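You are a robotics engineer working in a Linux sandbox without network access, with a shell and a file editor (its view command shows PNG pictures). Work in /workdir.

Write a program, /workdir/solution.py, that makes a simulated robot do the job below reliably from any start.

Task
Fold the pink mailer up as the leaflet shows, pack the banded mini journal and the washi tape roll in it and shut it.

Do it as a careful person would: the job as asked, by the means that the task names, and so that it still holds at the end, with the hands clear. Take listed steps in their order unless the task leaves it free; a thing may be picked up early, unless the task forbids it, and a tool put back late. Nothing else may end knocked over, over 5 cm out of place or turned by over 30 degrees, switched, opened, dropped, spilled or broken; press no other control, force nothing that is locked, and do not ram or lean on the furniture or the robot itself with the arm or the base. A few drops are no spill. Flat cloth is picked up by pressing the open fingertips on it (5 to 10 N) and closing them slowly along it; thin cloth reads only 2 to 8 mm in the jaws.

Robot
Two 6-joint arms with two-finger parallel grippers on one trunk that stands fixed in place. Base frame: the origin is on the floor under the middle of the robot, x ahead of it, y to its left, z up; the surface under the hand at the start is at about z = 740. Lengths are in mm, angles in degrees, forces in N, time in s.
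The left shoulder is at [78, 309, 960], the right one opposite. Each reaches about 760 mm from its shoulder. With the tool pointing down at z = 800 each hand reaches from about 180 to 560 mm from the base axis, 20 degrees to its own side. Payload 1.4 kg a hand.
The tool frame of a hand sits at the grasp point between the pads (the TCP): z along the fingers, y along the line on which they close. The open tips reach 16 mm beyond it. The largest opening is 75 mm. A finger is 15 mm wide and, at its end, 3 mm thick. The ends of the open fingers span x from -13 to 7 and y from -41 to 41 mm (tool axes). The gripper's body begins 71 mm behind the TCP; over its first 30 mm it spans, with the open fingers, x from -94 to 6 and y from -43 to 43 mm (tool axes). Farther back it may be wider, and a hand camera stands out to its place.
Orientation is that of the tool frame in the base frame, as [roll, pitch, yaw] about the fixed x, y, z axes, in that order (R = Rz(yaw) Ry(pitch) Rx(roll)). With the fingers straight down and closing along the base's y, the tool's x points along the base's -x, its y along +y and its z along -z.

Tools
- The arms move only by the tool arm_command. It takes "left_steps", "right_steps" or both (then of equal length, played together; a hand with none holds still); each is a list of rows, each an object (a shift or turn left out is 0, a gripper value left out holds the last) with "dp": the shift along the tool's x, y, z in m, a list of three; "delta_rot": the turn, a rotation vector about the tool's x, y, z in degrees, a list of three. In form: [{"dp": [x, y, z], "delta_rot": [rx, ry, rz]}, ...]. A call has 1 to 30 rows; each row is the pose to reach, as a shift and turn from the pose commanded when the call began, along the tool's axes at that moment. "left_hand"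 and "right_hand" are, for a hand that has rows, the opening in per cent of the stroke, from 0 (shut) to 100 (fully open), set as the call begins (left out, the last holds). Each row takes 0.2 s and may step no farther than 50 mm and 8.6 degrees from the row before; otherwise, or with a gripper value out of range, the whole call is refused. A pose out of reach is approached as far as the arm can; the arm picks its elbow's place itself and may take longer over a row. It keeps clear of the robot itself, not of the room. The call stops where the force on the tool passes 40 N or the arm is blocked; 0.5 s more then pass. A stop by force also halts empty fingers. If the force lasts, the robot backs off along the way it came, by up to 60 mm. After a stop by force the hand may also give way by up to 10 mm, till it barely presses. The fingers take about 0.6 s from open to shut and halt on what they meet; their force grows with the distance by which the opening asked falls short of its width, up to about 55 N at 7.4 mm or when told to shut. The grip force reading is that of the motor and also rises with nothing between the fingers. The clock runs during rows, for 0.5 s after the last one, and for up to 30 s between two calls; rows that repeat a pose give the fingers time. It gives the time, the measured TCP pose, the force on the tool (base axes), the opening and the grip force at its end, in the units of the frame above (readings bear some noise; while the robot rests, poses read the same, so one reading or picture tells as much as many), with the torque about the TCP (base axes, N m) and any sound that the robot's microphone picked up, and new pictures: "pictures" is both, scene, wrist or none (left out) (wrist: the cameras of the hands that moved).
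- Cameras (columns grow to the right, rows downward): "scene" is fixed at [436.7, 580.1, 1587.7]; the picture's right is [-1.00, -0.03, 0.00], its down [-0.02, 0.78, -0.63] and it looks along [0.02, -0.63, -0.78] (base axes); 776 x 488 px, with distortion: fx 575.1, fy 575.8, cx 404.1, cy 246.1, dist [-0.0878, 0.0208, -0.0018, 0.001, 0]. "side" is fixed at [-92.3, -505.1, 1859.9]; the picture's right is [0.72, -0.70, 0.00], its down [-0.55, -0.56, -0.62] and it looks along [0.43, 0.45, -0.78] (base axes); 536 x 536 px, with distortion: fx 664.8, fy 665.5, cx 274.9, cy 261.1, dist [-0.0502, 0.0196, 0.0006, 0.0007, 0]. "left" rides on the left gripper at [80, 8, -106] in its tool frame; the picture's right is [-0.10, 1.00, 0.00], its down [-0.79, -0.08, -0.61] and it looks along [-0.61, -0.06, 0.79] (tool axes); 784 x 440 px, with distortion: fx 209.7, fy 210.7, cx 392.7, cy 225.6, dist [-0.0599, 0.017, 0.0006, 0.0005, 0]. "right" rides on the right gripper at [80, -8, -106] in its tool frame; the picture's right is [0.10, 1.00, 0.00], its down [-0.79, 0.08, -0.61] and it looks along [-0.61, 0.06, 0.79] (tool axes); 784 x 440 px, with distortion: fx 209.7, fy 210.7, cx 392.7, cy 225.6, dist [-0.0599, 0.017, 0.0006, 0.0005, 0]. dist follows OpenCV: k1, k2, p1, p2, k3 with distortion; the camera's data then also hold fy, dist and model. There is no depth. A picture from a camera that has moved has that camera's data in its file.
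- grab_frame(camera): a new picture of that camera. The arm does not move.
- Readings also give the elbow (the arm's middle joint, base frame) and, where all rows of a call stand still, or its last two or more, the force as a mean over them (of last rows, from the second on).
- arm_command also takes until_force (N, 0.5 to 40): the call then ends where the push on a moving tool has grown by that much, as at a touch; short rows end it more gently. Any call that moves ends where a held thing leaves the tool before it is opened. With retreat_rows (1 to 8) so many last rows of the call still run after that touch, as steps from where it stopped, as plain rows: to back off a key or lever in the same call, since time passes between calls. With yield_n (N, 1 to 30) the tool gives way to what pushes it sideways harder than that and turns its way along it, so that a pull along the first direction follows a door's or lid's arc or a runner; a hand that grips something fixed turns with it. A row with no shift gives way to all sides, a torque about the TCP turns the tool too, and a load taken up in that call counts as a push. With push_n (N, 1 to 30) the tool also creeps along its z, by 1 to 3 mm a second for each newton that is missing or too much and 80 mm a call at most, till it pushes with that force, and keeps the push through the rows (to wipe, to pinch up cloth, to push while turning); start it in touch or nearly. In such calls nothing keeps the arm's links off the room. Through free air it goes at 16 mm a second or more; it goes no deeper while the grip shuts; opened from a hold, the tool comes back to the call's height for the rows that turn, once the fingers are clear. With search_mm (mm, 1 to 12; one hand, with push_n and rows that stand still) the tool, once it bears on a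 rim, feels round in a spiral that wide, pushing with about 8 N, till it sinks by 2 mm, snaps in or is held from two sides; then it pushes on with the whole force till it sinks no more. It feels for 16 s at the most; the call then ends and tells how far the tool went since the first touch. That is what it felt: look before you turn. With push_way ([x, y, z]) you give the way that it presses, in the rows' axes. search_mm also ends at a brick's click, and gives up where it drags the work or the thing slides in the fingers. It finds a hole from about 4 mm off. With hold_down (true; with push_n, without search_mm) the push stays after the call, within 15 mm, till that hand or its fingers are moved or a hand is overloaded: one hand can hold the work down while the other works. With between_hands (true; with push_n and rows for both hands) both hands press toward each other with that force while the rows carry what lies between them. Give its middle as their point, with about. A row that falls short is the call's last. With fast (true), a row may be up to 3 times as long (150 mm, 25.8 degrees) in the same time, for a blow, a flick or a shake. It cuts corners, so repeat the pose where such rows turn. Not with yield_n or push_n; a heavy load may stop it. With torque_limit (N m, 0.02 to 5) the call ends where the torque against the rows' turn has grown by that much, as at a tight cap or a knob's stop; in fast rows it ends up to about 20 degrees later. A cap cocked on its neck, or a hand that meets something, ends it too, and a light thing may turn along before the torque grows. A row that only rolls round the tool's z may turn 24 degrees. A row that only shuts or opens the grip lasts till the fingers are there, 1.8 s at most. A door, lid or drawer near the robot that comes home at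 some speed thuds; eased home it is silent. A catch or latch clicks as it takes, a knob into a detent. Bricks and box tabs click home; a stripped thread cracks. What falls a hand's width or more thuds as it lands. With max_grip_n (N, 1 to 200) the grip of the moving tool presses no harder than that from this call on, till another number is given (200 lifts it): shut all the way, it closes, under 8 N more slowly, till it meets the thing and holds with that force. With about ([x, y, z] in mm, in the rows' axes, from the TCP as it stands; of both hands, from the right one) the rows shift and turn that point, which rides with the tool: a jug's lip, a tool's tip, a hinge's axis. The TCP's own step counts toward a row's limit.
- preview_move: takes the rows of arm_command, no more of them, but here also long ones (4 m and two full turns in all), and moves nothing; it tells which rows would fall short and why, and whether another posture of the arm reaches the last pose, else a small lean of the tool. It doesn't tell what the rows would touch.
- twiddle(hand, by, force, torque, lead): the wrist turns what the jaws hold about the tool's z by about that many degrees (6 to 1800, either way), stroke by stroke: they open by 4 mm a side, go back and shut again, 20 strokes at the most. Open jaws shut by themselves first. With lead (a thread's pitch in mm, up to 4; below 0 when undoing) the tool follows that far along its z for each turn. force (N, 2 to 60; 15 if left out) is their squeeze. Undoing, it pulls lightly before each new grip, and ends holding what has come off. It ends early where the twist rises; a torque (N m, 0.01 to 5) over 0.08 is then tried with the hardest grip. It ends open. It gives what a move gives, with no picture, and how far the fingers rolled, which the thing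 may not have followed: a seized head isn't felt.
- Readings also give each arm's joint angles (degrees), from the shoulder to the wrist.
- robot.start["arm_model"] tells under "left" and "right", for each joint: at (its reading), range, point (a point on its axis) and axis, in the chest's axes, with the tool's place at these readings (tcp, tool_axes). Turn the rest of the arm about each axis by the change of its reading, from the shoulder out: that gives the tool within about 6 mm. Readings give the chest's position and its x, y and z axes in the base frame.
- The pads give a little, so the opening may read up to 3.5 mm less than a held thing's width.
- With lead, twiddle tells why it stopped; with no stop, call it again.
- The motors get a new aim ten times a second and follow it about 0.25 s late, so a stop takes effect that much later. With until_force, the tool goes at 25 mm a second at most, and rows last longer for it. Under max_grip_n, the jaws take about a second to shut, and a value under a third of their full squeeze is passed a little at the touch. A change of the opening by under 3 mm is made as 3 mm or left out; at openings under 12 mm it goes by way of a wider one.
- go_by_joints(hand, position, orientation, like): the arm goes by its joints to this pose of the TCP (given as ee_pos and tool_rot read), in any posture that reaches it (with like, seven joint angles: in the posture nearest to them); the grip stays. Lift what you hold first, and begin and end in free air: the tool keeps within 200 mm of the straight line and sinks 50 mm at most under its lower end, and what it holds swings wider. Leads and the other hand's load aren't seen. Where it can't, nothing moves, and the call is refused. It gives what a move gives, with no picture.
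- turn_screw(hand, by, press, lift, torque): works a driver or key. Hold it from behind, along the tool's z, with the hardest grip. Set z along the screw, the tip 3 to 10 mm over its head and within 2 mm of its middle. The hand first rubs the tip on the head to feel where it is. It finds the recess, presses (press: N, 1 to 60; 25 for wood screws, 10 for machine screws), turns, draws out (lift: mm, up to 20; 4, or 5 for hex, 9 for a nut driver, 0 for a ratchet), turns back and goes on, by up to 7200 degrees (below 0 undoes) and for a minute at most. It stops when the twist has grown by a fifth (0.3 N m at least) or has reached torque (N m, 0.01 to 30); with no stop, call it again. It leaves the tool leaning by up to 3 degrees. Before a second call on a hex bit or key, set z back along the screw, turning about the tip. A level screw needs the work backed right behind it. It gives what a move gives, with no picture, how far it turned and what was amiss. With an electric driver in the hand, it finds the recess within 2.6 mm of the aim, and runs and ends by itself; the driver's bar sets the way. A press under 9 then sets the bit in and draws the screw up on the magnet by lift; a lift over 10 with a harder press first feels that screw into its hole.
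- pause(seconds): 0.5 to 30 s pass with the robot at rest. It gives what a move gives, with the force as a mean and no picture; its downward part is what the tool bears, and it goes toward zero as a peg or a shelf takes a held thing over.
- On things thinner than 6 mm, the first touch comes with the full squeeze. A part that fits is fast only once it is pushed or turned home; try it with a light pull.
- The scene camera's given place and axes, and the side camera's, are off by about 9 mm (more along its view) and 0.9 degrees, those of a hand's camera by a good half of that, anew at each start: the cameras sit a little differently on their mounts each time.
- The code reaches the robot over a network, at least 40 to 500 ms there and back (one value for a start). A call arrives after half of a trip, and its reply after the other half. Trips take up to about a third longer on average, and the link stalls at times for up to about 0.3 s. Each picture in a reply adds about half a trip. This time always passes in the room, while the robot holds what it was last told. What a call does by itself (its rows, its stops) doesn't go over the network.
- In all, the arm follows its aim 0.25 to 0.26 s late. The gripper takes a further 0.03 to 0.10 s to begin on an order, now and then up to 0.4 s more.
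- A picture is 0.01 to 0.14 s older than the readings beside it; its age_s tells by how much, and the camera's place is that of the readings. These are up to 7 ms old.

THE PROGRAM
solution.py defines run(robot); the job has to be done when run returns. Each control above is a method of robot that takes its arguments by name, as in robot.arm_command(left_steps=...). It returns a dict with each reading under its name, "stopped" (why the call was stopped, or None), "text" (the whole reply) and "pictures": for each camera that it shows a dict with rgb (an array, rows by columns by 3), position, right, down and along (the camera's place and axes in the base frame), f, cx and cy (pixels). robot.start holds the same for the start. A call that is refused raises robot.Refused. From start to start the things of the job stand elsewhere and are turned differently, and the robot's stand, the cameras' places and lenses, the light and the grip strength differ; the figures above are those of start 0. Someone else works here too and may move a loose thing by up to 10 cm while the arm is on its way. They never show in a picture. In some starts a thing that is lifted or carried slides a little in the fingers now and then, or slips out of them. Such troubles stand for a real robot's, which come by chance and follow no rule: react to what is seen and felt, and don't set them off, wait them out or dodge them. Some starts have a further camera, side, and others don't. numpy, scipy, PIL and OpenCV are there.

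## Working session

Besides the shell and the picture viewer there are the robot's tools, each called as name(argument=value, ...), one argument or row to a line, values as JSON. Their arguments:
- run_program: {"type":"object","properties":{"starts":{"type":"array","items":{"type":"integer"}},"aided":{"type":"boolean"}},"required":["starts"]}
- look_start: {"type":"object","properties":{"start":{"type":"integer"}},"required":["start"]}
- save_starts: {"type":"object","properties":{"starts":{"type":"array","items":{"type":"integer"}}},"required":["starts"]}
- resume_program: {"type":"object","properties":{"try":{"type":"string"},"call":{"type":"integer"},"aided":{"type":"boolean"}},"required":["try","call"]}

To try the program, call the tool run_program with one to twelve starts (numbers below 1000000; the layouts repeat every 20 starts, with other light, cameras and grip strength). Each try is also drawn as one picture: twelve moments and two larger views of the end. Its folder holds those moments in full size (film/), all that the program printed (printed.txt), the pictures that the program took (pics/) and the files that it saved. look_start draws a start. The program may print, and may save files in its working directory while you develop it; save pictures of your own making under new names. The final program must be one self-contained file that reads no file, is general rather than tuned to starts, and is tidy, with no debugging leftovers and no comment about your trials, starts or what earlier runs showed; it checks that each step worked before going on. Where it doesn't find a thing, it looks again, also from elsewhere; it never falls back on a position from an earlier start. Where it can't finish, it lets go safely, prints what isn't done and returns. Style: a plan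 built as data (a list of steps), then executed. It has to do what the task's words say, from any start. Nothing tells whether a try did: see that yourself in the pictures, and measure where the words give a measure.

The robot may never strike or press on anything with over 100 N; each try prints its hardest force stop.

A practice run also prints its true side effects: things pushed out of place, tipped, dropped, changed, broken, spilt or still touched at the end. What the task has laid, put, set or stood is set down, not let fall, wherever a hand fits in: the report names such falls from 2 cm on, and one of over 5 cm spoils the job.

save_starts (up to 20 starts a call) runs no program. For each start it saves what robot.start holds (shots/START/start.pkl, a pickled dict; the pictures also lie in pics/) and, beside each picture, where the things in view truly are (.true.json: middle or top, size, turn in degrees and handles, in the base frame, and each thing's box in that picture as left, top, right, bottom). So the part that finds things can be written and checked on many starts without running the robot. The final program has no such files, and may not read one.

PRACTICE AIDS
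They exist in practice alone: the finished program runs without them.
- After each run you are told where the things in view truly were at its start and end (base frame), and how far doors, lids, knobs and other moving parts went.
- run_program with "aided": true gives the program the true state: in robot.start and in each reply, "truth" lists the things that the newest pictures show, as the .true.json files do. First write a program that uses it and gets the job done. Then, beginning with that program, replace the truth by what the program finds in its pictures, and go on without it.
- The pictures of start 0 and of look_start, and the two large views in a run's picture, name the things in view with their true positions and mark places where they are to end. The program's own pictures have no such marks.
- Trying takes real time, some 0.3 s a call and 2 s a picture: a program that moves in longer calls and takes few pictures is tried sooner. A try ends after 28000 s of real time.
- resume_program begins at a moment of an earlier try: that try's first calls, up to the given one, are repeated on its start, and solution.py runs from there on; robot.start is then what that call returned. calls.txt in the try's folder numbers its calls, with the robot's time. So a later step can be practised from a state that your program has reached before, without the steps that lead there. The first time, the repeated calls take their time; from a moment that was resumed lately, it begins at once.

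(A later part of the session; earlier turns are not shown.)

```bash
cd /workdir && cat src/d_skills.py | head -420
```

```text
# ---------------------------------------------------------------- handling the card

WALL = 57.9
SCOOP_PLACE, SCOOP_PIN = (350, 130, -112), (10, -10, 110, 35, 15)


def flap_grip(side, lean=18, ahead=25, depth=20):
    """A grip on a side's inner wall, ahead of its middle, with the camera to the front."""
    return side + ' inner', tip_at((SIDE[side] * ahead, 56.9 - depth, 0), upright(0, lean, SIDE[side]))


def ear_grip(side, wall, lean, height=32, depth=20):
    """A grip on an ear, from its free end, with the camera toward the wall's foot."""
    top = SIDE[side] * (1 if wall == 'front' else -1)
    return '%s %s ear' % (side, wall), tip_at((top * height, 48 - depth, 0), upright(0, -lean, -top))


def on_lid(name, along, lid, flap=0):
    """A point on the outside of the lid or its tuck flap at these angles, in the mailer's frame."""
    return apply(Mailer(shift()).folded({'back': 90, 'lid': lid, 'flap': flap}).panel(name), (15, along, -FACE))


LID_GRIP = 'lid', tip_at((-55, 78, 0), upright(0, -32, 1))
FRONT_GRIP = 'front', tip_at((40, 35, 0), upright(0, 8, 1))
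TUCK_GRIP = 'flap', tip_at((35, 32, 0), upright(0, 40, 1))


# How far each ear is swept and at what height; then, at three angles, the hand's heading, lean and spin.
EAR_SWEEPS = {
    'right back ear': (146, 15, (20, 115, 165), (86, 40, 30), (47, 42, 42), (-90, -80, -85)),
    'right front ear': (137, 15, (20, 115, 165), (78, 80, 105), (44, 42, 35), (0, -35, -75)),
    'left back ear': (146, 30, (0, 75, 145), (103, 50, 26), (32, 44, 47), (-102, -78, -78)),
    'left front ear': (142, 30, (0, 75, 145), (1, 29, 73), (20, 48, 57), (-91, -33, -45))}

WING_SWEEPS = {'right': ((98, 59, 62), (62, 42, 52), (-115, -122, -128)), 'left': ((102, 62, 46), (37, 45, 48), (-101, -116, -113))}


class FlapEdge:
    """Tool poses at the free edge of a side flap that lies flat, about the two creases at its top."""
    RADIUS, JAWS = 60.4, 44

    def __init__(self, frame, side):
        self.side, self.frame = SIDE[side], Mailer(frame).hinge(side + ' inner') @ shift(y=-3.5)

    def pad(self, width=JAWS):
        return TIP - [0, self.side * width / 2, 0]

    def finger(self, point, force, slope, width):
        turn = rot(z=-self.side * np.interp(slope, [55, 75], [0, 12])) @ upright(slope, 18, self.side)
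        return pushing(self.frame @ tip_at(point, turn, self.pad(width)[1]), self.frame[:3, :3] @ force, self.pad(width))

    def beside(self, out, up, thrust=0, press=0):
        """The outer pad on the table beside the edge, or so far from there."""
        return self.finger((25 * self.side, self.RADIUS + out, up - 2.5), (0, -thrust, -press), 83, self.JAWS)

    def bearing(self, angle, slope, sunk, thrust, width=JAWS):
        """The outer pad bearing the edge, which is raised by angle and has slid up the pad by sunk."""
        spring = 1.2 + 130 * np.radians(min(angle, 11 + 0.45 * angle)) / self.RADIUS
        force = polar(0, spring if thrust else 1, angle + 90) - polar(0, thrust, angle)
        return self.finger(polar(25 * self.side, self.RADIUS, angle) - polar(0, sunk, slope), force, slope, width)

    def under(self, pose):
        return np.hypot(*apply(inv(self.frame) @ pose, self.pad())[1:]) < self.RADIUS - 7


class SideFlap:
    """Tool poses at a side flap, given in its cross-section: outward and upward from the foot of its outer wall."""

    def __init__(self, box, side):
        self.side, self.frame = SIDE[side], box.hinge(side + ' outer')

    def jaws(self, tip, slope, width, force=(0, 0), ahead=None, pinch=0):
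        """The inner fingertip at tip, the fingers rising from it at slope; with pinch, that tip bears on the
        inner wall's foot and the other finger on the outer wall's top."""
        pad = TIP + [0, self.side * width / 2, 0]
        turn = upright(slope, np.interp(slope, [25, 50], [10, 31]), self.side)
        ahead = ahead or np.interp(tip[1], [10, 45], [16, 27])
        T, push = pushing(self.frame @ tip_at((self.side * ahead, *tip), turn, pad[1]), self.frame[:3, :3] @ (0, *force), pad)
        return T, push + np.r_[0, 0, 0, self.frame[:3, 0] * 45 * pinch]

    def astride(self, outer, top, inner, inside, outside, force=0, aside=0):
        """A fingertip on the inner wall and one on the outer, so far from their top, with the creases at these angles."""
        knee = polar(0, WALL, outer) + polar(0, 6.9, outer + top)
        a = (knee + polar(0, inside, outer + top + inner) + polar(0, 1.5, outer + top + inner - 90))[1:]
        span = (polar(0, WALL - outside, outer) + polar(0, 1.5, outer - 90))[1:] - a
        width = np.linalg.norm(span)
        return self.jaws(a + (aside, 0), 90 + np.degrees(np.arctan2(*span[::-1])), width, polar(0, force, outer + 90)[1:]), width


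# An item's faces and width; the turns at which it is gripped, how far askew, how far behind its middle and how hard;
# its place across the floor; and the colour that it shows there, over at least so many square mm.
Item = namedtuple('Item', 'faces width turns skews offset squeeze place colour area')
ITEMS = {'tape': Item(['tape'], 42, range(0, 360, 15), [0], 5, 10, 32, sky_blue, 70),
         'journal': Item(['cover', 'back cover'], 53, (0, 180), range(-24, 25, 6), 23, 35, -26, plain, 1600)}

# For a wall: the stances on the way to its ear, the lean and skew of the bite, the stance of the twist and those after it.
TWISTS = {'back': ([(360, 220, -98, 35)], 20, 18, (357, 130, -98, 5, -7, 86), [(360, 220, -98, 35)]),
          'front': ([(378, 222, -80, 0, 0, 15), (376, 225, -62, -33)], 40, 8, (340, 115, -101, 20, 5, 115), [(375, 205, -90, 0, 0, 30), (375, 205, -90)])}


class Job(Bench):
    def insist(self, hand, way, within=2):
        """Press on till the fingertips are as far along way as they are aimed."""
        arm = self.rig[hand]
        for _ in range(8):
            if (apply(arm.aim, TIP) - apply(arm.pose, TIP)) @ way < within:
                return
            self.go(hand, arm.pushed(way))

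    def scoop_merit(self):
        """A function that tells how easily the left flap is scooped up where the mailer has these frames."""
        frame = on_table(*SCOOP_PLACE)
        edge, (name, grip) = FlapEdge(frame, 'left'), flap_grip('left')
        broken = Mailer(frame).folded({'left top': 94, 'left inner': 6}).panel(name) @ grip
        pin = frame @ tip_at((*SCOOP_PIN[:2], CARD), leaning('right', *SCOOP_PIN[2:4]))
        keys = {'left': [edge.beside(0, 0, 11, 4), edge.bearing(26, 72, 2, 8), edge.bearing(36, 48, 12, 4), pushing(broken, apply(rot(z=SCOOP_PLACE[2]), (10, 0, -4)))],
                'right': [pushing(pin, down(SCOOP_PIN[4]))]}
        keys = {hand: inv(frame) @ [self.rig[hand].order(*key) for key in rows] for hand, rows in keys.items()}
        return lambda frames: np.min([leeways(hand, frames[:, None] @ commands).min(1) for hand, commands in keys.items()], 0)

    def line_up(self):
        """Push the flat mailer to where its left flap can be scooped up."""
        pusher = Pusher(self.eyes.views(), self.room, self.scoop_merit())
        for count in range(12):
            self.look()
            worth = pusher.worth(self.level()[None])[0]
            attainable, push = (worth, None) if worth > 9 else pusher.first_push(self.level(), 12, SCOOP_PLACE)
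            print('  worth %.0f of %.0f' % (worth, attainable), place_of(self.box.frame))  #dev
            if worth > max(3.3, attainable - 3 - count / 2):
                return
            require(attainable > 3.3, 'there is no room to push the mailer within reach')
            self.push(*push)
        raise Trouble('the mailer did not come within reach')

    def push(self, way, strides, eases):
        """Land a fingertip beside an edge of the flat mailer and slide it over the table, trailing if it can."""
        def merit(choice):
            (hand, turn), ease = choice
            ends = self.level() @ PUSH_MOTION[way, [0, strides]]
            dig = max(digging(hand, tip_at(apply(F, PUSH_POINT[way]), turn), F[:3, :3] @ PUSH_WAY[way]) for F in ends)
            return min(ease, 14) - 14 * abs(dig + 0.35)

        (hand, turn), _ = max((choice for choice in zip(PUSH_TURNS, eases) if choice[1] > 6), key=merit)

        def finger(stride, out=0, up=0, press=0, thrust=0):
            frame = self.level() @ PUSH_MOTION[way, stride]
            heading = frame[:3, :3] @ PUSH_WAY[way]
            return pushing(tip_at(apply(frame, PUSH_POINT[way]) - out * heading + (0, 0, up), turn), thrust * heading + down(press))

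        self.park(OTHER[hand], 400)
        before = self.level()
        self.reach(hand, max((finger(0, 12, up)[0] for up in (40, 28, 18)), key=lambda T: min(3, leeway(hand, [T]))), 0)
        self.look(hand)
        if np.linalg.norm(gap(before, self.level())) > 12:
            return
        self.go(hand, finger(0, 12, 10), speed=60)
        self.rig.settle(hand)
        self.go(hand, finger(0, 12), finger(0, 12, 0, 4), speed=14)
        if self.go(hand, *[finger(stride, 0, 0, 4, 3) for stride in range(strides + 1)], speed=40):
            self.rig.learn_lag(hand, 0.6)
            self.go(hand, finger(strides, 0, 0, 2, 3), speed=25)
        self.rig[hand].relax(0.3)
        T, back = self.rig[hand].pose, finger(strides, 4)[0][:3, 3] - finger(strides)[0][:3, 3]
        self.go(hand, shift(*back + (0, 0, 4)) @ T, shift(*3 * back + (0, 0, 50)) @ T, speed=60)
        self.box = Mailer(self.level() @ PUSH_MOTION[way, strides], self.box.angles)
        print('  pushed', hand, PUSH_POINT[way], strides, 'to', place_of(self.box.frame))  #dev

    def eased(self, box):
        """The mailer moved aside by as little as lets the hands that hold it follow."""
        def merit(step):
            commands = {hand: self.rig[hand].order(shift(*step) @ box.panel(name) @ grip, np.zeros(6)) for hand, (name, grip) in self.grips.items()}
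            return min(3, *[leeway(hand, [T]) for hand, T in commands.items()]) - np.linalg.norm(step) / 12

        if merit((0, 0)) == 3:
            return box
        step = max(product(range(-12, 31, 6), range(-16, 17, 8)), key=merit)
        print('  eased', step, round(merit((0, 0)), 1), round(merit(step), 1))  #dev
        return Mailer(shift(*step) @ box.frame, box.angles)

    def bring(self, *goals, press=0, speed=110, spin=30):
        """Take the mailer through these states with the hands that hold it."""
        paths = {hand: [] for hand in self.grips}
        for goal in goals:
            ends = [gap(self.box.panel(name) @ grip, goal.panel(name) @ grip) for name, grip in self.grips.values()]
            count = 1 + int(max(max(np.linalg.norm(step[:3]) / 40, np.linalg.norm(step[3:]) / 11) for step in ends))
            for state in [self.box.toward(goal, share) for share in np.linspace(0, 1, count + 1)[1:]]:
                self.box = self.eased(state)
                for hand, (name, grip) in self.grips.items():
                    paths[hand].append(pushing(self.box.panel(name) @ grip, down(press)))
        if not self.rig.move(paths, speed=speed, spin=spin):
            name, grip = self.grips['left']
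            self.box = Mailer(self.rig['left'].pose @ inv(self.box.panel(name) @ grip) @ self.box.frame, self.box.angles)
            raise Trouble('an arm was stopped with the mailer in its hand')
        self.check_grips()

    def check_grips(self):
        for hand in self.grips:
            require(self.rig[hand].width > 1, 'the card slipped out of the %s hand' % hand)

    def bite(self, hand, name, grip, width, skew=0, run_up=45):
        """Come in along a panel, or askew to it, and close the jaws on it."""
        def poses():
            bitten = self.box.folded({name: self.box.angles[name] + skew})
            T = bitten.panel(name) @ grip
            return bitten, T, shift(*self.box.panel(name)[:3, 2] * -37 * sin(skew)) @ T

        self.approach(hand, lambda: back_off(poses()[2], run_up), width)
        bitten, T, opened = poses()
        self.go(hand, back_off(opened, run_up))
        self.rig.settle(hand)
        self.go(hand, opened, speed=50)
        self.peek('in', hand)  #dev
        self.go(hand, opened, T, width=0, max_grip_n=200, dwell=3, speed=40)
        self.box, self.grips[hand] = bitten, (name, grip)
        self.peek('bitten', hand)  #dev
        require(self.rig[hand].width > 1, 'the %s hand missed the %s' % (hand, name))

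    def let_go(self, hand):
        T, (width, distance) = self.rig[hand].aim, (40, 70) if self.grips[hand][0] == 'lid' else (30, 45)
        self.go(hand, T, T, back_off(T, distance), width=width, speed=70)
        del self.grips[hand]

    def pin(self, hand, point, turn, force, brace=(0, 0)):
        """Hold the mailer down with the shut fingers."""
        def pose(height):
            return self.level() @ shift(z=height) @ tip_at(point, turn)

        self.approach(hand, lambda: back_off(pose(45), 38), 0)
        self.go(hand, pose(45), pose(10), speed=70)
        self.rig.settle(hand, 1.5)
        self.go(hand, pose(-2), self.bearing_down(hand, pose(0), force, brace), speed=14)
        self.pins.add(hand)
        self.peek('pinned', hand)  #dev

    def bearing_down(self, hand, T, force, brace=(0, 0)):
        """A waypoint that presses down; far out, where the arm is soft, it leans outward a little."""
        outward = T[:3, 3] - [60, -300 * SIDE[hand], T[2, 3]]
        for slant in np.arange(0, 0.21, 0.04):
            push = self.level()[:3, :3] @ (*brace, -force) + outward / np.linalg.norm(outward) * slant * force
            trail = np.linalg.norm(gap(T, self.rig[hand].order(*pushing(T, push)))[:3])
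            if trail < TRAIL:
                break
        return pushing(T, push * min(1, TRAIL / trail))

    def unpin(self, hand):
        T = self.rig[hand].aim
        self.go(hand, shift(z=3) @ T, back_off(shift(z=25) @ T, 45), speed=70)
        self.pins.discard(hand)

    def pin_floor(self, hand, x, y, heading, lean=35, force=17):
        self.pin(hand, (x, y, CARD), leaning(hand, heading, lean), force, (-3 * SIDE[hand], 0))

    def pin_wall(self, hand):
        """Hold the mailer down with one fingertip on top of a side wall; the other, against the wall's outside, keeps it there."""
        def jaws(out, up):
            return SideFlap(Mailer(self.level()), hand).jaws((out - 5.2, WALL + FACE + up), 42, 10, ahead=5)[0]

        self.approach(hand, lambda: back_off(jaws(12, 30), 38), 10)
        self.go(hand, jaws(12, 30), jaws(9, 3.5), speed=70)
        self.rig.settle(hand, 1)
        self.pins.add(hand)
        for waypoints in ([jaws(-2.5, 3.5), pushing(jaws(-2.5, -1), down(4))], [self.bearing_down(hand, jaws(-1, 0), 15, (-2.5 * SIDE[hand], 0))]):
            self.go(hand, *waypoints, speed=14)
            self.peek('pinned', hand)  #dev
            require(self.rig[hand].pose[2, 3] > jaws(0, -6)[2, 3], 'the %s fingers slid off the wall' % hand)

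    def lift_edge(self, hand, thrust, rows):
        """Land a pad beside a side flap, bear against its edge and go on through rows of bearings."""
        edge = FlapEdge(self.level(), hand)
        self.go(hand, edge.beside(6, 10), speed=50)
        self.rig.settle(hand, 1)
        self.go(hand, edge.beside(6, -1), edge.beside(6, 0, 0, 4), edge.beside(0, 0, thrust / 2.5, 4), edge.beside(0, 0, thrust, 4), speed=14)
        for bearings in rows:
            self.go(hand, *[edge.bearing(*bearing) for bearing in bearings], speed=45)
            self.peek('scoop', hand, all=[hand + ' outer', hand + ' top', hand + ' inner'])  #dev
            self.rig.learn_lag(hand, 0.5)

    def scoop(self, hand):
        """Take hold of a flat side flap: bend its edge up till it stays off the table, then slide a pad in under it."""
        arm = self.rig[hand]
        self.approach(hand, lambda: FlapEdge(self.level(), hand).beside(6, 37)[0], FlapEdge.JAWS)
        for attempt in range(6):
            edge = FlapEdge(self.level(), hand)
            if attempt % 2:
                self.lift_edge(hand, 4, [[(9, 80, 4, 4), (18, 70, 7, 3), (26, 58, 10, 3)], [(36, 48, 14, 2)]])
                if edge.under(arm.pose):
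                    break
            else:
                self.lift_edge(hand, 11, [[(9, 83, 2, 8), (18, 80, 2, 8), (26, 80, 2, 8)], [(42, 78, 2, 7)], [(42 + 4 * attempt, 78, 2, 7)]])
            arm.relax()
            self.go(hand, edge.beside(12, 32), speed=50)
            self.look(hand)
        else:
            raise Trouble('the %s flap did not lift' % hand)
        for row in ((44, 48, 20, 2), (50, 52, 22, 0)):
            self.go(hand, edge.bearing(*row), speed=50)
            self.rig.learn_lag(hand, 0.6)
        self.go(hand, edge.bearing(50, 52, 22, 0, 22), width=22)
        self.box = self.box.folded({hand + ' top': 26, hand + ' inner': 26})
        name, grip = self.grips[hand] = flap_grip(hand)
        self.go(hand, self.box.panel(name) @ grip, width=0, max_grip_n=200, dwell=3)
        arm.relax()
        self.peek('bitten', hand)  #dev
        require(arm.width > 1, 'the %s hand missed the flap' % hand)

    def lead_flap(self, hand, *rows, speed=50):
        """Lead the side flap in the hand through rows of its three angles, a thrust along its outer wall and a lift."""
        name, grip = self.grips[hand]
        path = []
        for outer, top, inner, thrust, lift in rows:
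            self.box = self.box.folded({hand + ' outer': outer, hand + ' top': top, hand + ' inner': inner})
            T = self.box.panel(name) @ grip
            force = self.box.panel(hand + ' outer')[:3, :3] @ (0, -thrust, lift)
            path.append(pushing(T, force, apply(inv(T), self.box.panel(name)[:3, 3])))
        require(self.go(hand, *path, speed=speed), 'the %s arm was stopped at the side flap' % hand)

    def break_top(self, hand):
        """Of the two creases at a side wall's top, make the outer one give way: the thrust adds to its load."""
        def stays_down(press, *rows):
            self.lead_flap(hand, *[(0, *row, -press) for row in rows], speed=45)
            self.peek('break %d' % rows[-1][0], hand)  #dev
            return (apply(self.rig[hand].pose, TIP) - apply(self.rig[hand].aim, TIP))[2] < 10

        stages = [(26, 24, 0)], [(30, 24, 6), (40, 22, 10)], [(52, 18, 10), (64, 14, 10)], [(76, 11, 10), (88, 8, 10), (94, 6, 10)]
        require(any(all(stays_down(press, *rows) for rows in stages) for press in (4, 7, 10)), 'the %s outer wall rose from the table' % hand)
        self.rig.wait(10)
        self.peek('top', hand)  #dev
        self.lead_flap(hand, (0, 82, 8, 0, -1), (0, 52, 6, 0, 0))

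    def lift_wall(self, hand):
        """Lift a side's outer wall by its flap, so that a finger fits under it."""
        self.lead_flap(hand, (2, 60, 8, 0, 1), (12, 60, 8, 0, 4), (26, 55, 8, 0, 4), (44, 45, 6, 0, 3))
        self.peek('lifted', hand)  #dev
        self.lead_flap(hand, (24, 46, 9, 0, 0))
        self.let_go(hand)

    def stand_wall(self, hand):
        """Push a side's outer wall upright with the shut fingers."""
        def finger(angle, force=0, aside=0):
            tip = (polar(0, np.interp(angle, [30, 75], [47, 43]), angle) + polar(0, 5, angle - 90))[1:] + (aside, 0)
            return SideFlap(self.box, hand).jaws(tip, np.interp(angle, [20, 90], [38, 55]), 0, polar(0, force, angle + 90)[1:], 12)

        start = self.box.angles[hand + ' outer'] - 3
        self.reach(hand, back_off(finger(start, aside=25)[0], 30), 0)
        self.go(hand, finger(start, aside=25), speed=60)
        self.rig.settle(hand)
        for rows in (((start, 0), (30, 3), (45, 4), (60, 4)), ((75, 3), (89, 3))):
            self.go(hand, *[finger(max(angle, start), force) for angle, force in rows], speed=50)
            self.rig.learn_lag(hand, 0.4)
        for _ in range(3):
            self.go(hand, finger(89, 3), dwell=2)
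            self.rig.learn_lag(hand, 0.7)
        self.rig.wait(8)
        self.peek('stood', hand)  #dev
        self.rig[hand].relax()
        self.go(hand, finger(70), finger(50), finger(40, aside=25), speed=60)
        self.box = self.box.folded({hand + ' outer': 51})

    def poke_ear(self, hand, wall):
        """Sweep an ear round its upright crease with the shut fingers."""
        s, t, name = SIDE[hand], 1 if wall == 'back' else -1, '%s %s ear' % (hand, wall)
        goal, height, angles, *turns = EAR_SWEEPS[name]

        def finger(angle, radius=33, force=0):
            C = self.box.hinge(name)
            point = apply(C, polar(-s * t * height, radius, angle) - polar(0, 5, angle + 90))
            point[2] = max(point[2], TABLE + 13)
            turn = rot(z=place_of(self.box.frame)[2]) @ leaning(hand, *[np.interp(angle, angles, row) for row in turns])
            return pushing(self.swung(hand, tip_at(point, turn) @ shift(x=4)), C[:3, :3] @ polar(0, force, angle + 90))

        self.approach(hand, lambda: self.swung(hand, back_off(finger(-30, 45)[0], 25)), 0)
        self.go(hand, finger(-30, 45), speed=60)
        self.rig.settle(hand, 2)
        for sweep in ((0, 20, 40, 60, 85), [110], [goal - 10], [goal]):
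            self.go(hand, *[finger(angle, force=1.5) for angle in sweep], speed=50)
            self.peek('ear %d' % sweep[-1], hand, 'scene side' if 'side' in self.eyes.fixed else 'scene', all=[wall, name])  #dev
            require(self.rig.learn_lag(hand, 0.6) < 20, 'the %s is caught' % name)
        self.rig.wait(15)
        self.rig[hand].relax()
        self.go(hand, *[finger(a) for a in (120, 100, 85, 65)], finger(50, 45), back_off(finger(45, 55)[0], 40), speed=70)
        self.box = self.box.folded({name: 82})

    def take_lid(self, hand):
        """Take the lid by its corner, and draw the back wall upright by it."""
        name, grip = LID_GRIP
        straight = self.box.folded({'back': 88, 'lid': 0})
        T = straight.panel(name) @ grip
        opened = shift(*apply(self.box.panel(name) @ grip, TIP - [0, 0, 30]) - apply(T, TIP - [0, 0, 30])) @ T
        self.reach(hand, back_off(opened, 60), 62)
        self.rig.settle(hand, 2)
        self.go(hand, opened, speed=60)
        self.go(hand, opened, pushing(T, down(2)), width=0, max_grip_n=200, dwell=3, speed=60)
        require(self.rig[hand].width > 1, 'the left hand missed the lid')
        self.box, self.grips[hand] = straight, LID_GRIP
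        self.look()

    def steady_back(self, hand, *place):
        """Hold the back wall upright, and the mailer down, by the lid."""
        self.take_lid(hand)
        self.bring(self.stand(self.box.folded({'back': 89, 'lid': 9}), *place), press=-1, speed=60)
        self.bring(self.box, press=7)

    def right_front(self):
        """Push the front wall upright; it stays close to that."""
        def finger(angle, force=0, off=4):
            P = self.box.folded({'front': angle}).panel('front')
            turn = rot(z=place_of(self.box.frame)[2]) @ leaning('right', 45, 25, 50)
            return pushing(tip_at(apply(P, (-45, 45, -off)), turn), P[:3, 2] * force)

        start = self.box.angles['front']
        self.reach('right', finger(start, off=20)[0], 0)
        self.rig.settle('right', 2)
        self.go('right', finger(85, 0.5), finger(96, 0.5), speed=25, dwell=2)
        self.peek('front', 'right')  #dev
        self.go('right', finger(start, off=12), speed=20)
        self.go('right', shift(z=20) @ finger(start, off=42)[0])
        self.box = self.box.folded({'front': 85})
```

```bash
cd /workdir && cat src/e_plan.py; cat st.py; cat src/dev.py
```

```text
# ---------------------------------------------------------------- the plan
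# A step's place is how the mailer is brought to where the hands can work on it, and its hold how one hand keeps it
# there. Place, hold and action are each a method of Job with its arguments. folds are the least angles that the
# creases must be seen to have afterwards; a tab counts as 1 once it has clicked.

Step = namedtuple('Step', 'title place hold action folds')

LINED_UP = Job.line_up,
ON_THE_LEFT = Job.fetch, 378, 205, -89
IN_THE_MIDDLE = Job.fetch, 405, 92, -88

BY_FLAP = Job.take_flap, 'left'
BY_LID = Job.steady_back, 'left', 378, 200, -88
FLAT_ON_TABLE = Job.pin_floor, 'right', *SCOOP_PIN
LEFT_ON_FLOOR = Job.pin_floor, 'left', -30, -21, 45
RIGHT_ON_FLOOR = Job.pin_floor, 'right', 33, -15, 57, 37
LEFT_ON_WALL = Job.pin_wall, 'left'
LEFT_ON_CONTENTS = Job.pin_contents, 'left', 68, 30, 31
RIGHT_ON_CONTENTS = Job.pin_contents, 'right', 80, 41, 29

PLAN = [
    Step('find the mailer', None, None, (Job.survey,), {}),
    Step('lift a side flap to carry it by', LINED_UP, FLAT_ON_TABLE, (Job.crease_flap, 'left'), {'left top': 32}),
    Step('fold up the back wall', None, BY_FLAP, (Job.twist_wall, 'back'), {'back': 58}),
    Step('fold up the front wall', None, BY_FLAP, (Job.twist_wall, 'front'), {'front': 66}),
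    Step('fold in the right back ear', ON_THE_LEFT, LEFT_ON_FLOOR, (Job.poke_ear, 'right', 'back'), {'right back ear': 68}),
    Step('fold in the right front ear', ON_THE_LEFT, LEFT_ON_FLOOR, (Job.poke_ear, 'right', 'front'), {'right front ear': 68}),
    Step('crease the right side wall', ON_THE_LEFT, LEFT_ON_FLOOR, (Job.prepare_wall, 'right'), {'right top': 30, 'right outer': 10}),
    Step('stand the right side wall', ON_THE_LEFT, LEFT_ON_FLOOR, (Job.stand_wall, 'right'), {'right outer': 36}),
    Step('roll the right inner wall in', None, BY_LID, (Job.roll_right_wall,), {'right tab': 1}),
    Step('lean the lid back', IN_THE_MIDDLE, RIGHT_ON_FLOOR, (Job.lean_lid, 'left'), {}),
    Step('fold in the left back ear', IN_THE_MIDDLE, RIGHT_ON_FLOOR, (Job.poke_ear, 'left', 'back'), {'left back ear': 68}),
    Step('fold in the left front ear', IN_THE_MIDDLE, RIGHT_ON_FLOOR, (Job.poke_ear, 'left', 'front'), {'left front ear': 68}),
    Step('crease the left side wall', IN_THE_MIDDLE, RIGHT_ON_FLOOR, (Job.prepare_wall, 'left'), {'left outer': 10}),
    Step('stand the left side wall', IN_THE_MIDDLE, RIGHT_ON_FLOOR, (Job.stand_wall, 'left'), {'left outer': 36}),
    Step('roll the left inner wall in', IN_THE_MIDDLE, RIGHT_ON_FLOOR, (Job.roll_wall, 'left'), {'left tab': 1}),
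    Step('pack the journal', IN_THE_MIDDLE, None, (Job.pack, 'journal'), {}),
    Step('pack the washi tape', IN_THE_MIDDLE, None, (Job.pack, 'tape'), {}),
    Step('fold the left lid wing', IN_THE_MIDDLE, RIGHT_ON_CONTENTS, (Job.fold_wing, 'left'), {'left wing': 80}),
    Step('fold the right lid wing', IN_THE_MIDDLE, LEFT_ON_CONTENTS, (Job.fold_wing, 'right'), {'right wing': 80}),
    Step('fold the tuck flap', IN_THE_MIDDLE, LEFT_ON_WALL, (Job.bend_tuck, 'right'), {'flap': 52}),
    Step('shut the lid', IN_THE_MIDDLE, LEFT_ON_WALL, (Job.shut_lid, 'right'), {'lid': 74}),
    Step('press the lid home', None, None, (Job.press_lid, 'right'), {'lid': 84}),
    Step('see that it stays shut', None, None, (Job.wait_clear,), {'lid': 84}),
]
ATTEMPTS = 4


def shortfall(job, step):
    """The creases that are not folded as far as the step asks."""
    state = {**job.box.angles, **{side + ' tab': side in job.fast_sides() for side in HANDS}}
    return [name for name, least in step.folds.items() if state[name] < least]


def perform(job, step):
    if step.place:
        step.place[0](job, *step.place[1:])
    if step.hold != job.hold:
        job.change_hold(step.hold)
    step.action[0](job, *step.action[1:])
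    job.look()
    require(not shortfall(job, step), 'not folded far enough: ' + ', '.join(shortfall(job, step)))


def execute(job, plan):
    """Do the steps in turn. After trouble, go back to any whose folds have sprung open. Gives the steps that are not done."""
    waiting, troubles, upset, mishaps = list(plan), Counter(), False, (Trouble, ValueError, job.rig.robot.Refused)
    while waiting and max(troubles.values(), default=0) < ATTEMPTS:
        try:
            if upset:
                job.regroup()
                job.mark('regrouped')  #dev
                recent = plan[max(0, plan.index(waiting[0]) - 4):-1]
                waiting = [step for step in recent if (shortfall(job, step) if step.folds else step in waiting)] + plan[-1:]
            upset = False
            job.step = waiting[0].title  #dev
            perform(job, waiting[0])
            job.mark(waiting[0].title)  #dev
            waiting = [step for step in plan[plan.index(waiting[0]) + 1:] if step in waiting or shortfall(job, step)]
        except mishaps as trouble:
            print('%s: %s' % (waiting[0].title, trouble))
            job.mark('TROUBLE ' + waiting[0].title); job.troubles.append(waiting[0].title)  #dev
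            troubles[waiting[0].title] += 1
            upset = True
    if upset:
        with suppress(*mishaps):
            job.regroup()
    return waiting


def run(robot):
    undone = execute(Job(robot), PLAN)
    print('Not done: ' + '; '.join(step.title for step in undone) if undone else 'The mailer is folded, packed and shut.')
import glob,re,sys,collections
rows=[]
for f in sorted(sum([glob.glob('runs/%s_start*/log.txt'%p) for p in sys.argv[1:]],[])):
    L=open(f).read().split('\n'); side='r'; stop=0
    for i,l in enumerate(L):
        m=re.match(r'MARK \d+ (\w+)',l)
        if m and m.group(1) in('stand','stand2'): side='l' if m.group(1)=='stand2' else 'r'
        m=re.match(r'  pinch (\S+) (\S+) (\S+)',l)
        if m and ' shut ' in L[i+1]+L[i+2]*('click' in L[i+1]):
            nxt=' '.join(L[i-3:i+4]); click='click' in ' '.join(L[i-1:i+4])
            rows.append((side,m.group(1),float(m.group(2)),float(m.group(3)),click,'agreed' in L[i-1]))
for key in sorted({(r[0],r[1]) for r in rows}):
    R=[r for r in rows if r[:2]==key]; print(key,len(R),sum(r[4] for r in R))
    for lo,hi in ((0,8.55),(8.55,8.85),(8.85,9.15),(9.15,9.45),(9.45,9.75),(9.75,10.2),(10.2,20)):
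        Q=[r for r in R if lo<=r[2]<hi]
        if Q: print('   w<%.2f n=%d click=%d F=%.0f stops=%d'%(hi,len(Q),sum(r[4] for r in Q),sum(r[3] for r in Q)/len(Q),sum(r[5] for r in Q)))


# ---------------------------------------------------------------- development only
import pickle, os, sys, time, builtins, traceback
np.set_printoptions(precision=1, suppress=True, linewidth=200)
def print(*a):
    with open('log.txt','a') as f: builtins.print(*a,file=f)
def things(r):
    t=r.get('truth')
    if isinstance(t,dict): t=t.get('things',t)
    return {x['name']:x for x in t or []}
def tname(n):
    return 'pink mailer '+{'front':'front wall','back':'back wall','lid':'lid','flap':'tuck flap'}.get(n,n.replace('wing','lid wing').replace('outer','outer wall').replace('inner','inner wall').replace('top','wall top'))
def short(n): return ''.join(w[0] for w in n.split()) if ' ' in n else n
def true_box(t,box):
    from scipy.optimize import least_squares
    known=[n for n in CREASES if tname(n) in t]; ang={n:t[tname(n)]['now'] if n in known else box.angles[n] for n in CREASES}
    free=[n for n in CREASES if n not in known]
    def make(x): return Mailer(nudged(box.frame,x[:6]),{**ang,**{n:ang[n]+v for n,v in zip(free,x[6:])}})
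    def res(x):
        M=make(x); P=M.panels(); r=[0.02*x]
        if 'pink mailer' in t: r.append(apply(M.frame,[0,0,1.5])-t['pink mailer']['centre']-[0,0,0.3])
        for n in known:
            c=t[tname(n)]; H=P[n]; p=np.array(c['pivot'])-H[:3,3]+[0,0,0.3]; ax=np.array(c['axis'])
            r+=[(p@H[:3,1:3])*0.7,60*np.cross(ax,H[:3,0])]
        return np.concatenate(r)
    return make(least_squares(res,np.zeros(6+len(free)),diff_step=None,x_scale=1,max_nfev=6).x),known
class Spy:
    def __init__(s,robot,n=0): s.r=robot; s.n=n; s.start=robot.start; s.Refused=robot.Refused; s.truth={}
    def __getattr__(s,k):
        def f(**a):
            r=getattr(s.r,k)(**a); s.n+=1
            if k=='grab_frame': s.truth.update(things(r))
            if r.get('stopped'):
                h='left' if 'left hand' in r['stopped'] else 'right'; print(s.n,'STOP',r['stopped'][:70] if 'left the tool' in r['stopped'] else (r['stopped'][:260],r[h+'_ee_pos'],r[h+'_contact_force'],r[h+'_joint angles']))
            for l in r['text'].split('\n'):
                if 'out of reach' in l:
                    h=l.split()[0]; print(s.n,'!! out of reach',h,l[l.find('(row'):][:90],r.get(h+'_ee_pos'),r.get(h+'_tool_rot'))
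                elif 'sound' in l or 'heard' in l: print(s.n,'!!',l[:150])
            return r
        return f
def pack_view(v): return dict(pic={**{k:x for k,x in v.picture.items() if k!='rgb'}},png=cv2.imencode('.png',v.picture['rgb'])[1],pose=v.pose.copy(),doubt=v.doubt,balls=v.balls,white=v.white)
PEEK=''; CHEAT=True; TRACE=[]
SHORT={'find the mailer': 'survey', 'lift a side flap to carry it by': 'scoop1', 'fold up the back wall': 'back', 'fold up the front wall': 'front', 'fold in the right back ear': 'rbe', 'fold in the right front ear': 'rfe', 'crease the right side wall': 'scoop2', 'stand the right side wall': 'stand', 'roll the right inner wall in': 'roll', 'lean the lid back': 'lean', 'fold in the left back ear': 'lbe', 'fold in the left front ear': 'lfe', 'crease the left side wall': 'lift', 'stand the left side wall': 'stand2', 'roll the left inner wall in': 'roll2', 'pack the washi tape': 'pack2', 'pack the journal': 'pack1', 'fold the left lid wing': 'wing1', 'fold the right lid wing': 'wing2', 'fold the tuck flap': 'bend', 'shut the lid': 'shut', 'press the lid home': 'press', 'see that it stays shut': 'end'}
PLAN=[p._replace(title=SHORT.get(p.title,p.title)) for p in PLAN]
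class DevJob(Job):
    def __init__(s,robot,state=None):
        if state: Eyes.__init__=lambda e,rig: setattr(e,'rig',rig)
        Job.__init__(s,Spy(robot)); s.gauge=np.eye(4); s.step=''; s.hold=None; s.cheats=0
        if state:
            d=pickle.load(open('/workdir/runs/%s/st_%d.pkl'%state,'rb')); s.rig.robot.n=state[1]
            for h in HANDS: s.rig[h].agreed=True; s.rig[h].__dict__.update(d[h])
            s.box=s.seen=Mailer(d['frame'],d['angles']); s.__dict__.update(d['more']); s.rig.clicks=d.get('clicks',0); s.eyes.__dict__.update(d['eyes'])
        raw=s.eyes.views
        def views(*a,**k):
            s.rig.robot.truth={}; V=raw(*a,**k); s.shots=[pack_view(v) for v in V]; return V
        s.eyes.views=views
    def mark(s,tag=''):
        n=s.rig.robot.n; d={h:s.rig[h].__dict__ for h in HANDS}
        d.update(clicks=s.rig.clicks,frame=s.box.frame,angles=s.box.angles,more={k:v for k,v in s.__dict__.items() if k not in ('rig','box','seen','eyes','shots','hold')}|{'hold':s.hold and (s.hold[0].__name__,)+s.hold[1:]},eyes={k:v for k,v in s.eyes.__dict__.items() if k not in ('rig','views')})
        pickle.dump(d,open('st_%d.pkl'%n,'wb')); print('MARK',n,tag,'t=%.0f'%s.rig.reply['time'],s.box.stance().round().astype(int),' '.join('%s=%.0f'%(short(n),a) for n,a in s.box.angles.items() if abs(a)>2))
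    def true(s):
        M,known=true_box(s.rig.robot.truth,Mailer(inv(s.gauge)@s.box.frame,s.box.angles)); return Mailer(s.gauge@M.frame,M.angles),known
    def diff(s,M,known,all=None,least=2.5):
        o=['%s%s%.0f%s'%(short(n),'=' if n in known else '~',M.angles[n],'' if all else '(%.0f)'%s.box.angles[n]) for n in (all or CREASES) if all or abs(M.angles[n]-s.box.angles[n])>=least]
        d=gap(np.eye(4),inv(s.box.frame)@M.frame)
        if np.abs(d).max()>=1.5: o.append('off %s'%d.round().astype(int))
        return o,d
    def peek(s,tag='',hand=None,cam='scene',all=None):
        o=[]
        if PEEK=='all' or s.step in PEEK.split():
            s.rig.robot.truth={}
            for c in cam.split(): s.rig.robot.grab_frame(camera=c)
            o=s.diff(*s.true(),all)[0]
        for h in (hand or '').split():
            a=s.rig[h]; R=s.box.frame[:3,:3].T
            o.append('| err %s F %s w %.1f'%(R@(apply(a.pose,TIP)-apply(a.aim,TIP)),R@a.force,a.width))
        print(' ',s.rig.robot.n,tag,' '.join(o))
    def survey(s):
        Job.survey(s)
        if s.rig.robot.truth:
            s.gauge=np.eye(4); M=true_box(s.rig.robot.truth,s.box)[0]; M=true_box(s.rig.robot.truth,M)[0].placed(*place_of(M.frame)); s.gauge=s.box.frame@inv(M.frame); print('  gauge',place_of(s.box.frame)-place_of(M.frame),'miss',s.eyes.miss.std().round(2))
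    def look(s,hand=None):
        prior,before,grips=s.box,s.seen,dict(s.grips)
        try: Job.look(s,hand)
        except Trouble: s.note(prior,before,grips,hand,'LOST'); raise
        s.note(prior,before,grips,hand,'JUMP %s'%(place_of(s.box.frame)-place_of(prior.frame)) if np.linalg.norm(gap(prior.frame,s.box.frame))>25 else '')
    def note(s,prior,before,grips,hand,tag):
        if not s.rig.robot.truth: return
        M,known=s.true(); o,d=s.diff(M,known,least=4); n=s.rig.robot.n
        pickle.dump(dict(shots=s.shots,prior=(prior.frame,prior.angles),before=(before.frame,before.angles),true=(M.frame,M.angles),known=known,held=bool(grips),grip=next((s.rig[h].pose for h in grips),None),hand=hand,step=s.step),open('look_%04d.pkl'%n,'wb'))
        e={k:np.linalg.norm(M.corners_of(k)-s.box.corners_of(k),axis=1).max() for k in known+['floor']}; k=max(e,key=e.get); far=e['floor']>5
        print(' ',n,'look %.0f %s'%(e[k],short(k)),' '.join(o),tag,'CHEAT'*bool(CHEAT and e[k]>7))
        if CHEAT and e[k]>7:
            s.cheats+=1; s.box=Mailer(M.frame if far else s.box.frame,M.angles)
            if not s.grips: s.box=s.box.placed(*place_of(s.box.frame))
            s.seen=s.box; s.grips={h:(k,inv(s.box.panel(k))@s.rig[h].pose) for h,(k,_) in s.grips.items()}
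def play(robot,state=None,first=None,last=None):
    j=DevJob(robot,state); names=[p.title for p in PLAN]; t0=time.time(); j.troubles=[]
    i0=names.index(first) if first else 0; i1=names.index(last)+1 if last else len(PLAN)
    if isinstance(j.hold,tuple): j.hold=(getattr(Job,j.hold[0]),)+j.hold[1:]
    plan=[p._replace(action=(DevJob.survey,)) if p.title=='survey' else p for p in PLAN[i0:i1]]
    try:
        SETUP(j); left=execute(j,plan); t=j.rig.robot.truth; pickle.dump(TRACE,open('trace.pkl','wb'))
        builtins.print('LEFT '+left[0].title if left else 'done',j.troubles,j.cheats,'cheats',j.rig.clicks,'clicks %.0fs'%(time.time()-t0))
    except Exception as e:
        print(traceback.format_exc()[-900:]); builtins.print('CRASH',j.step,j.rig.robot.n,repr(e)[:80]); j.eyes.views()
def SETUP(j): pass
```

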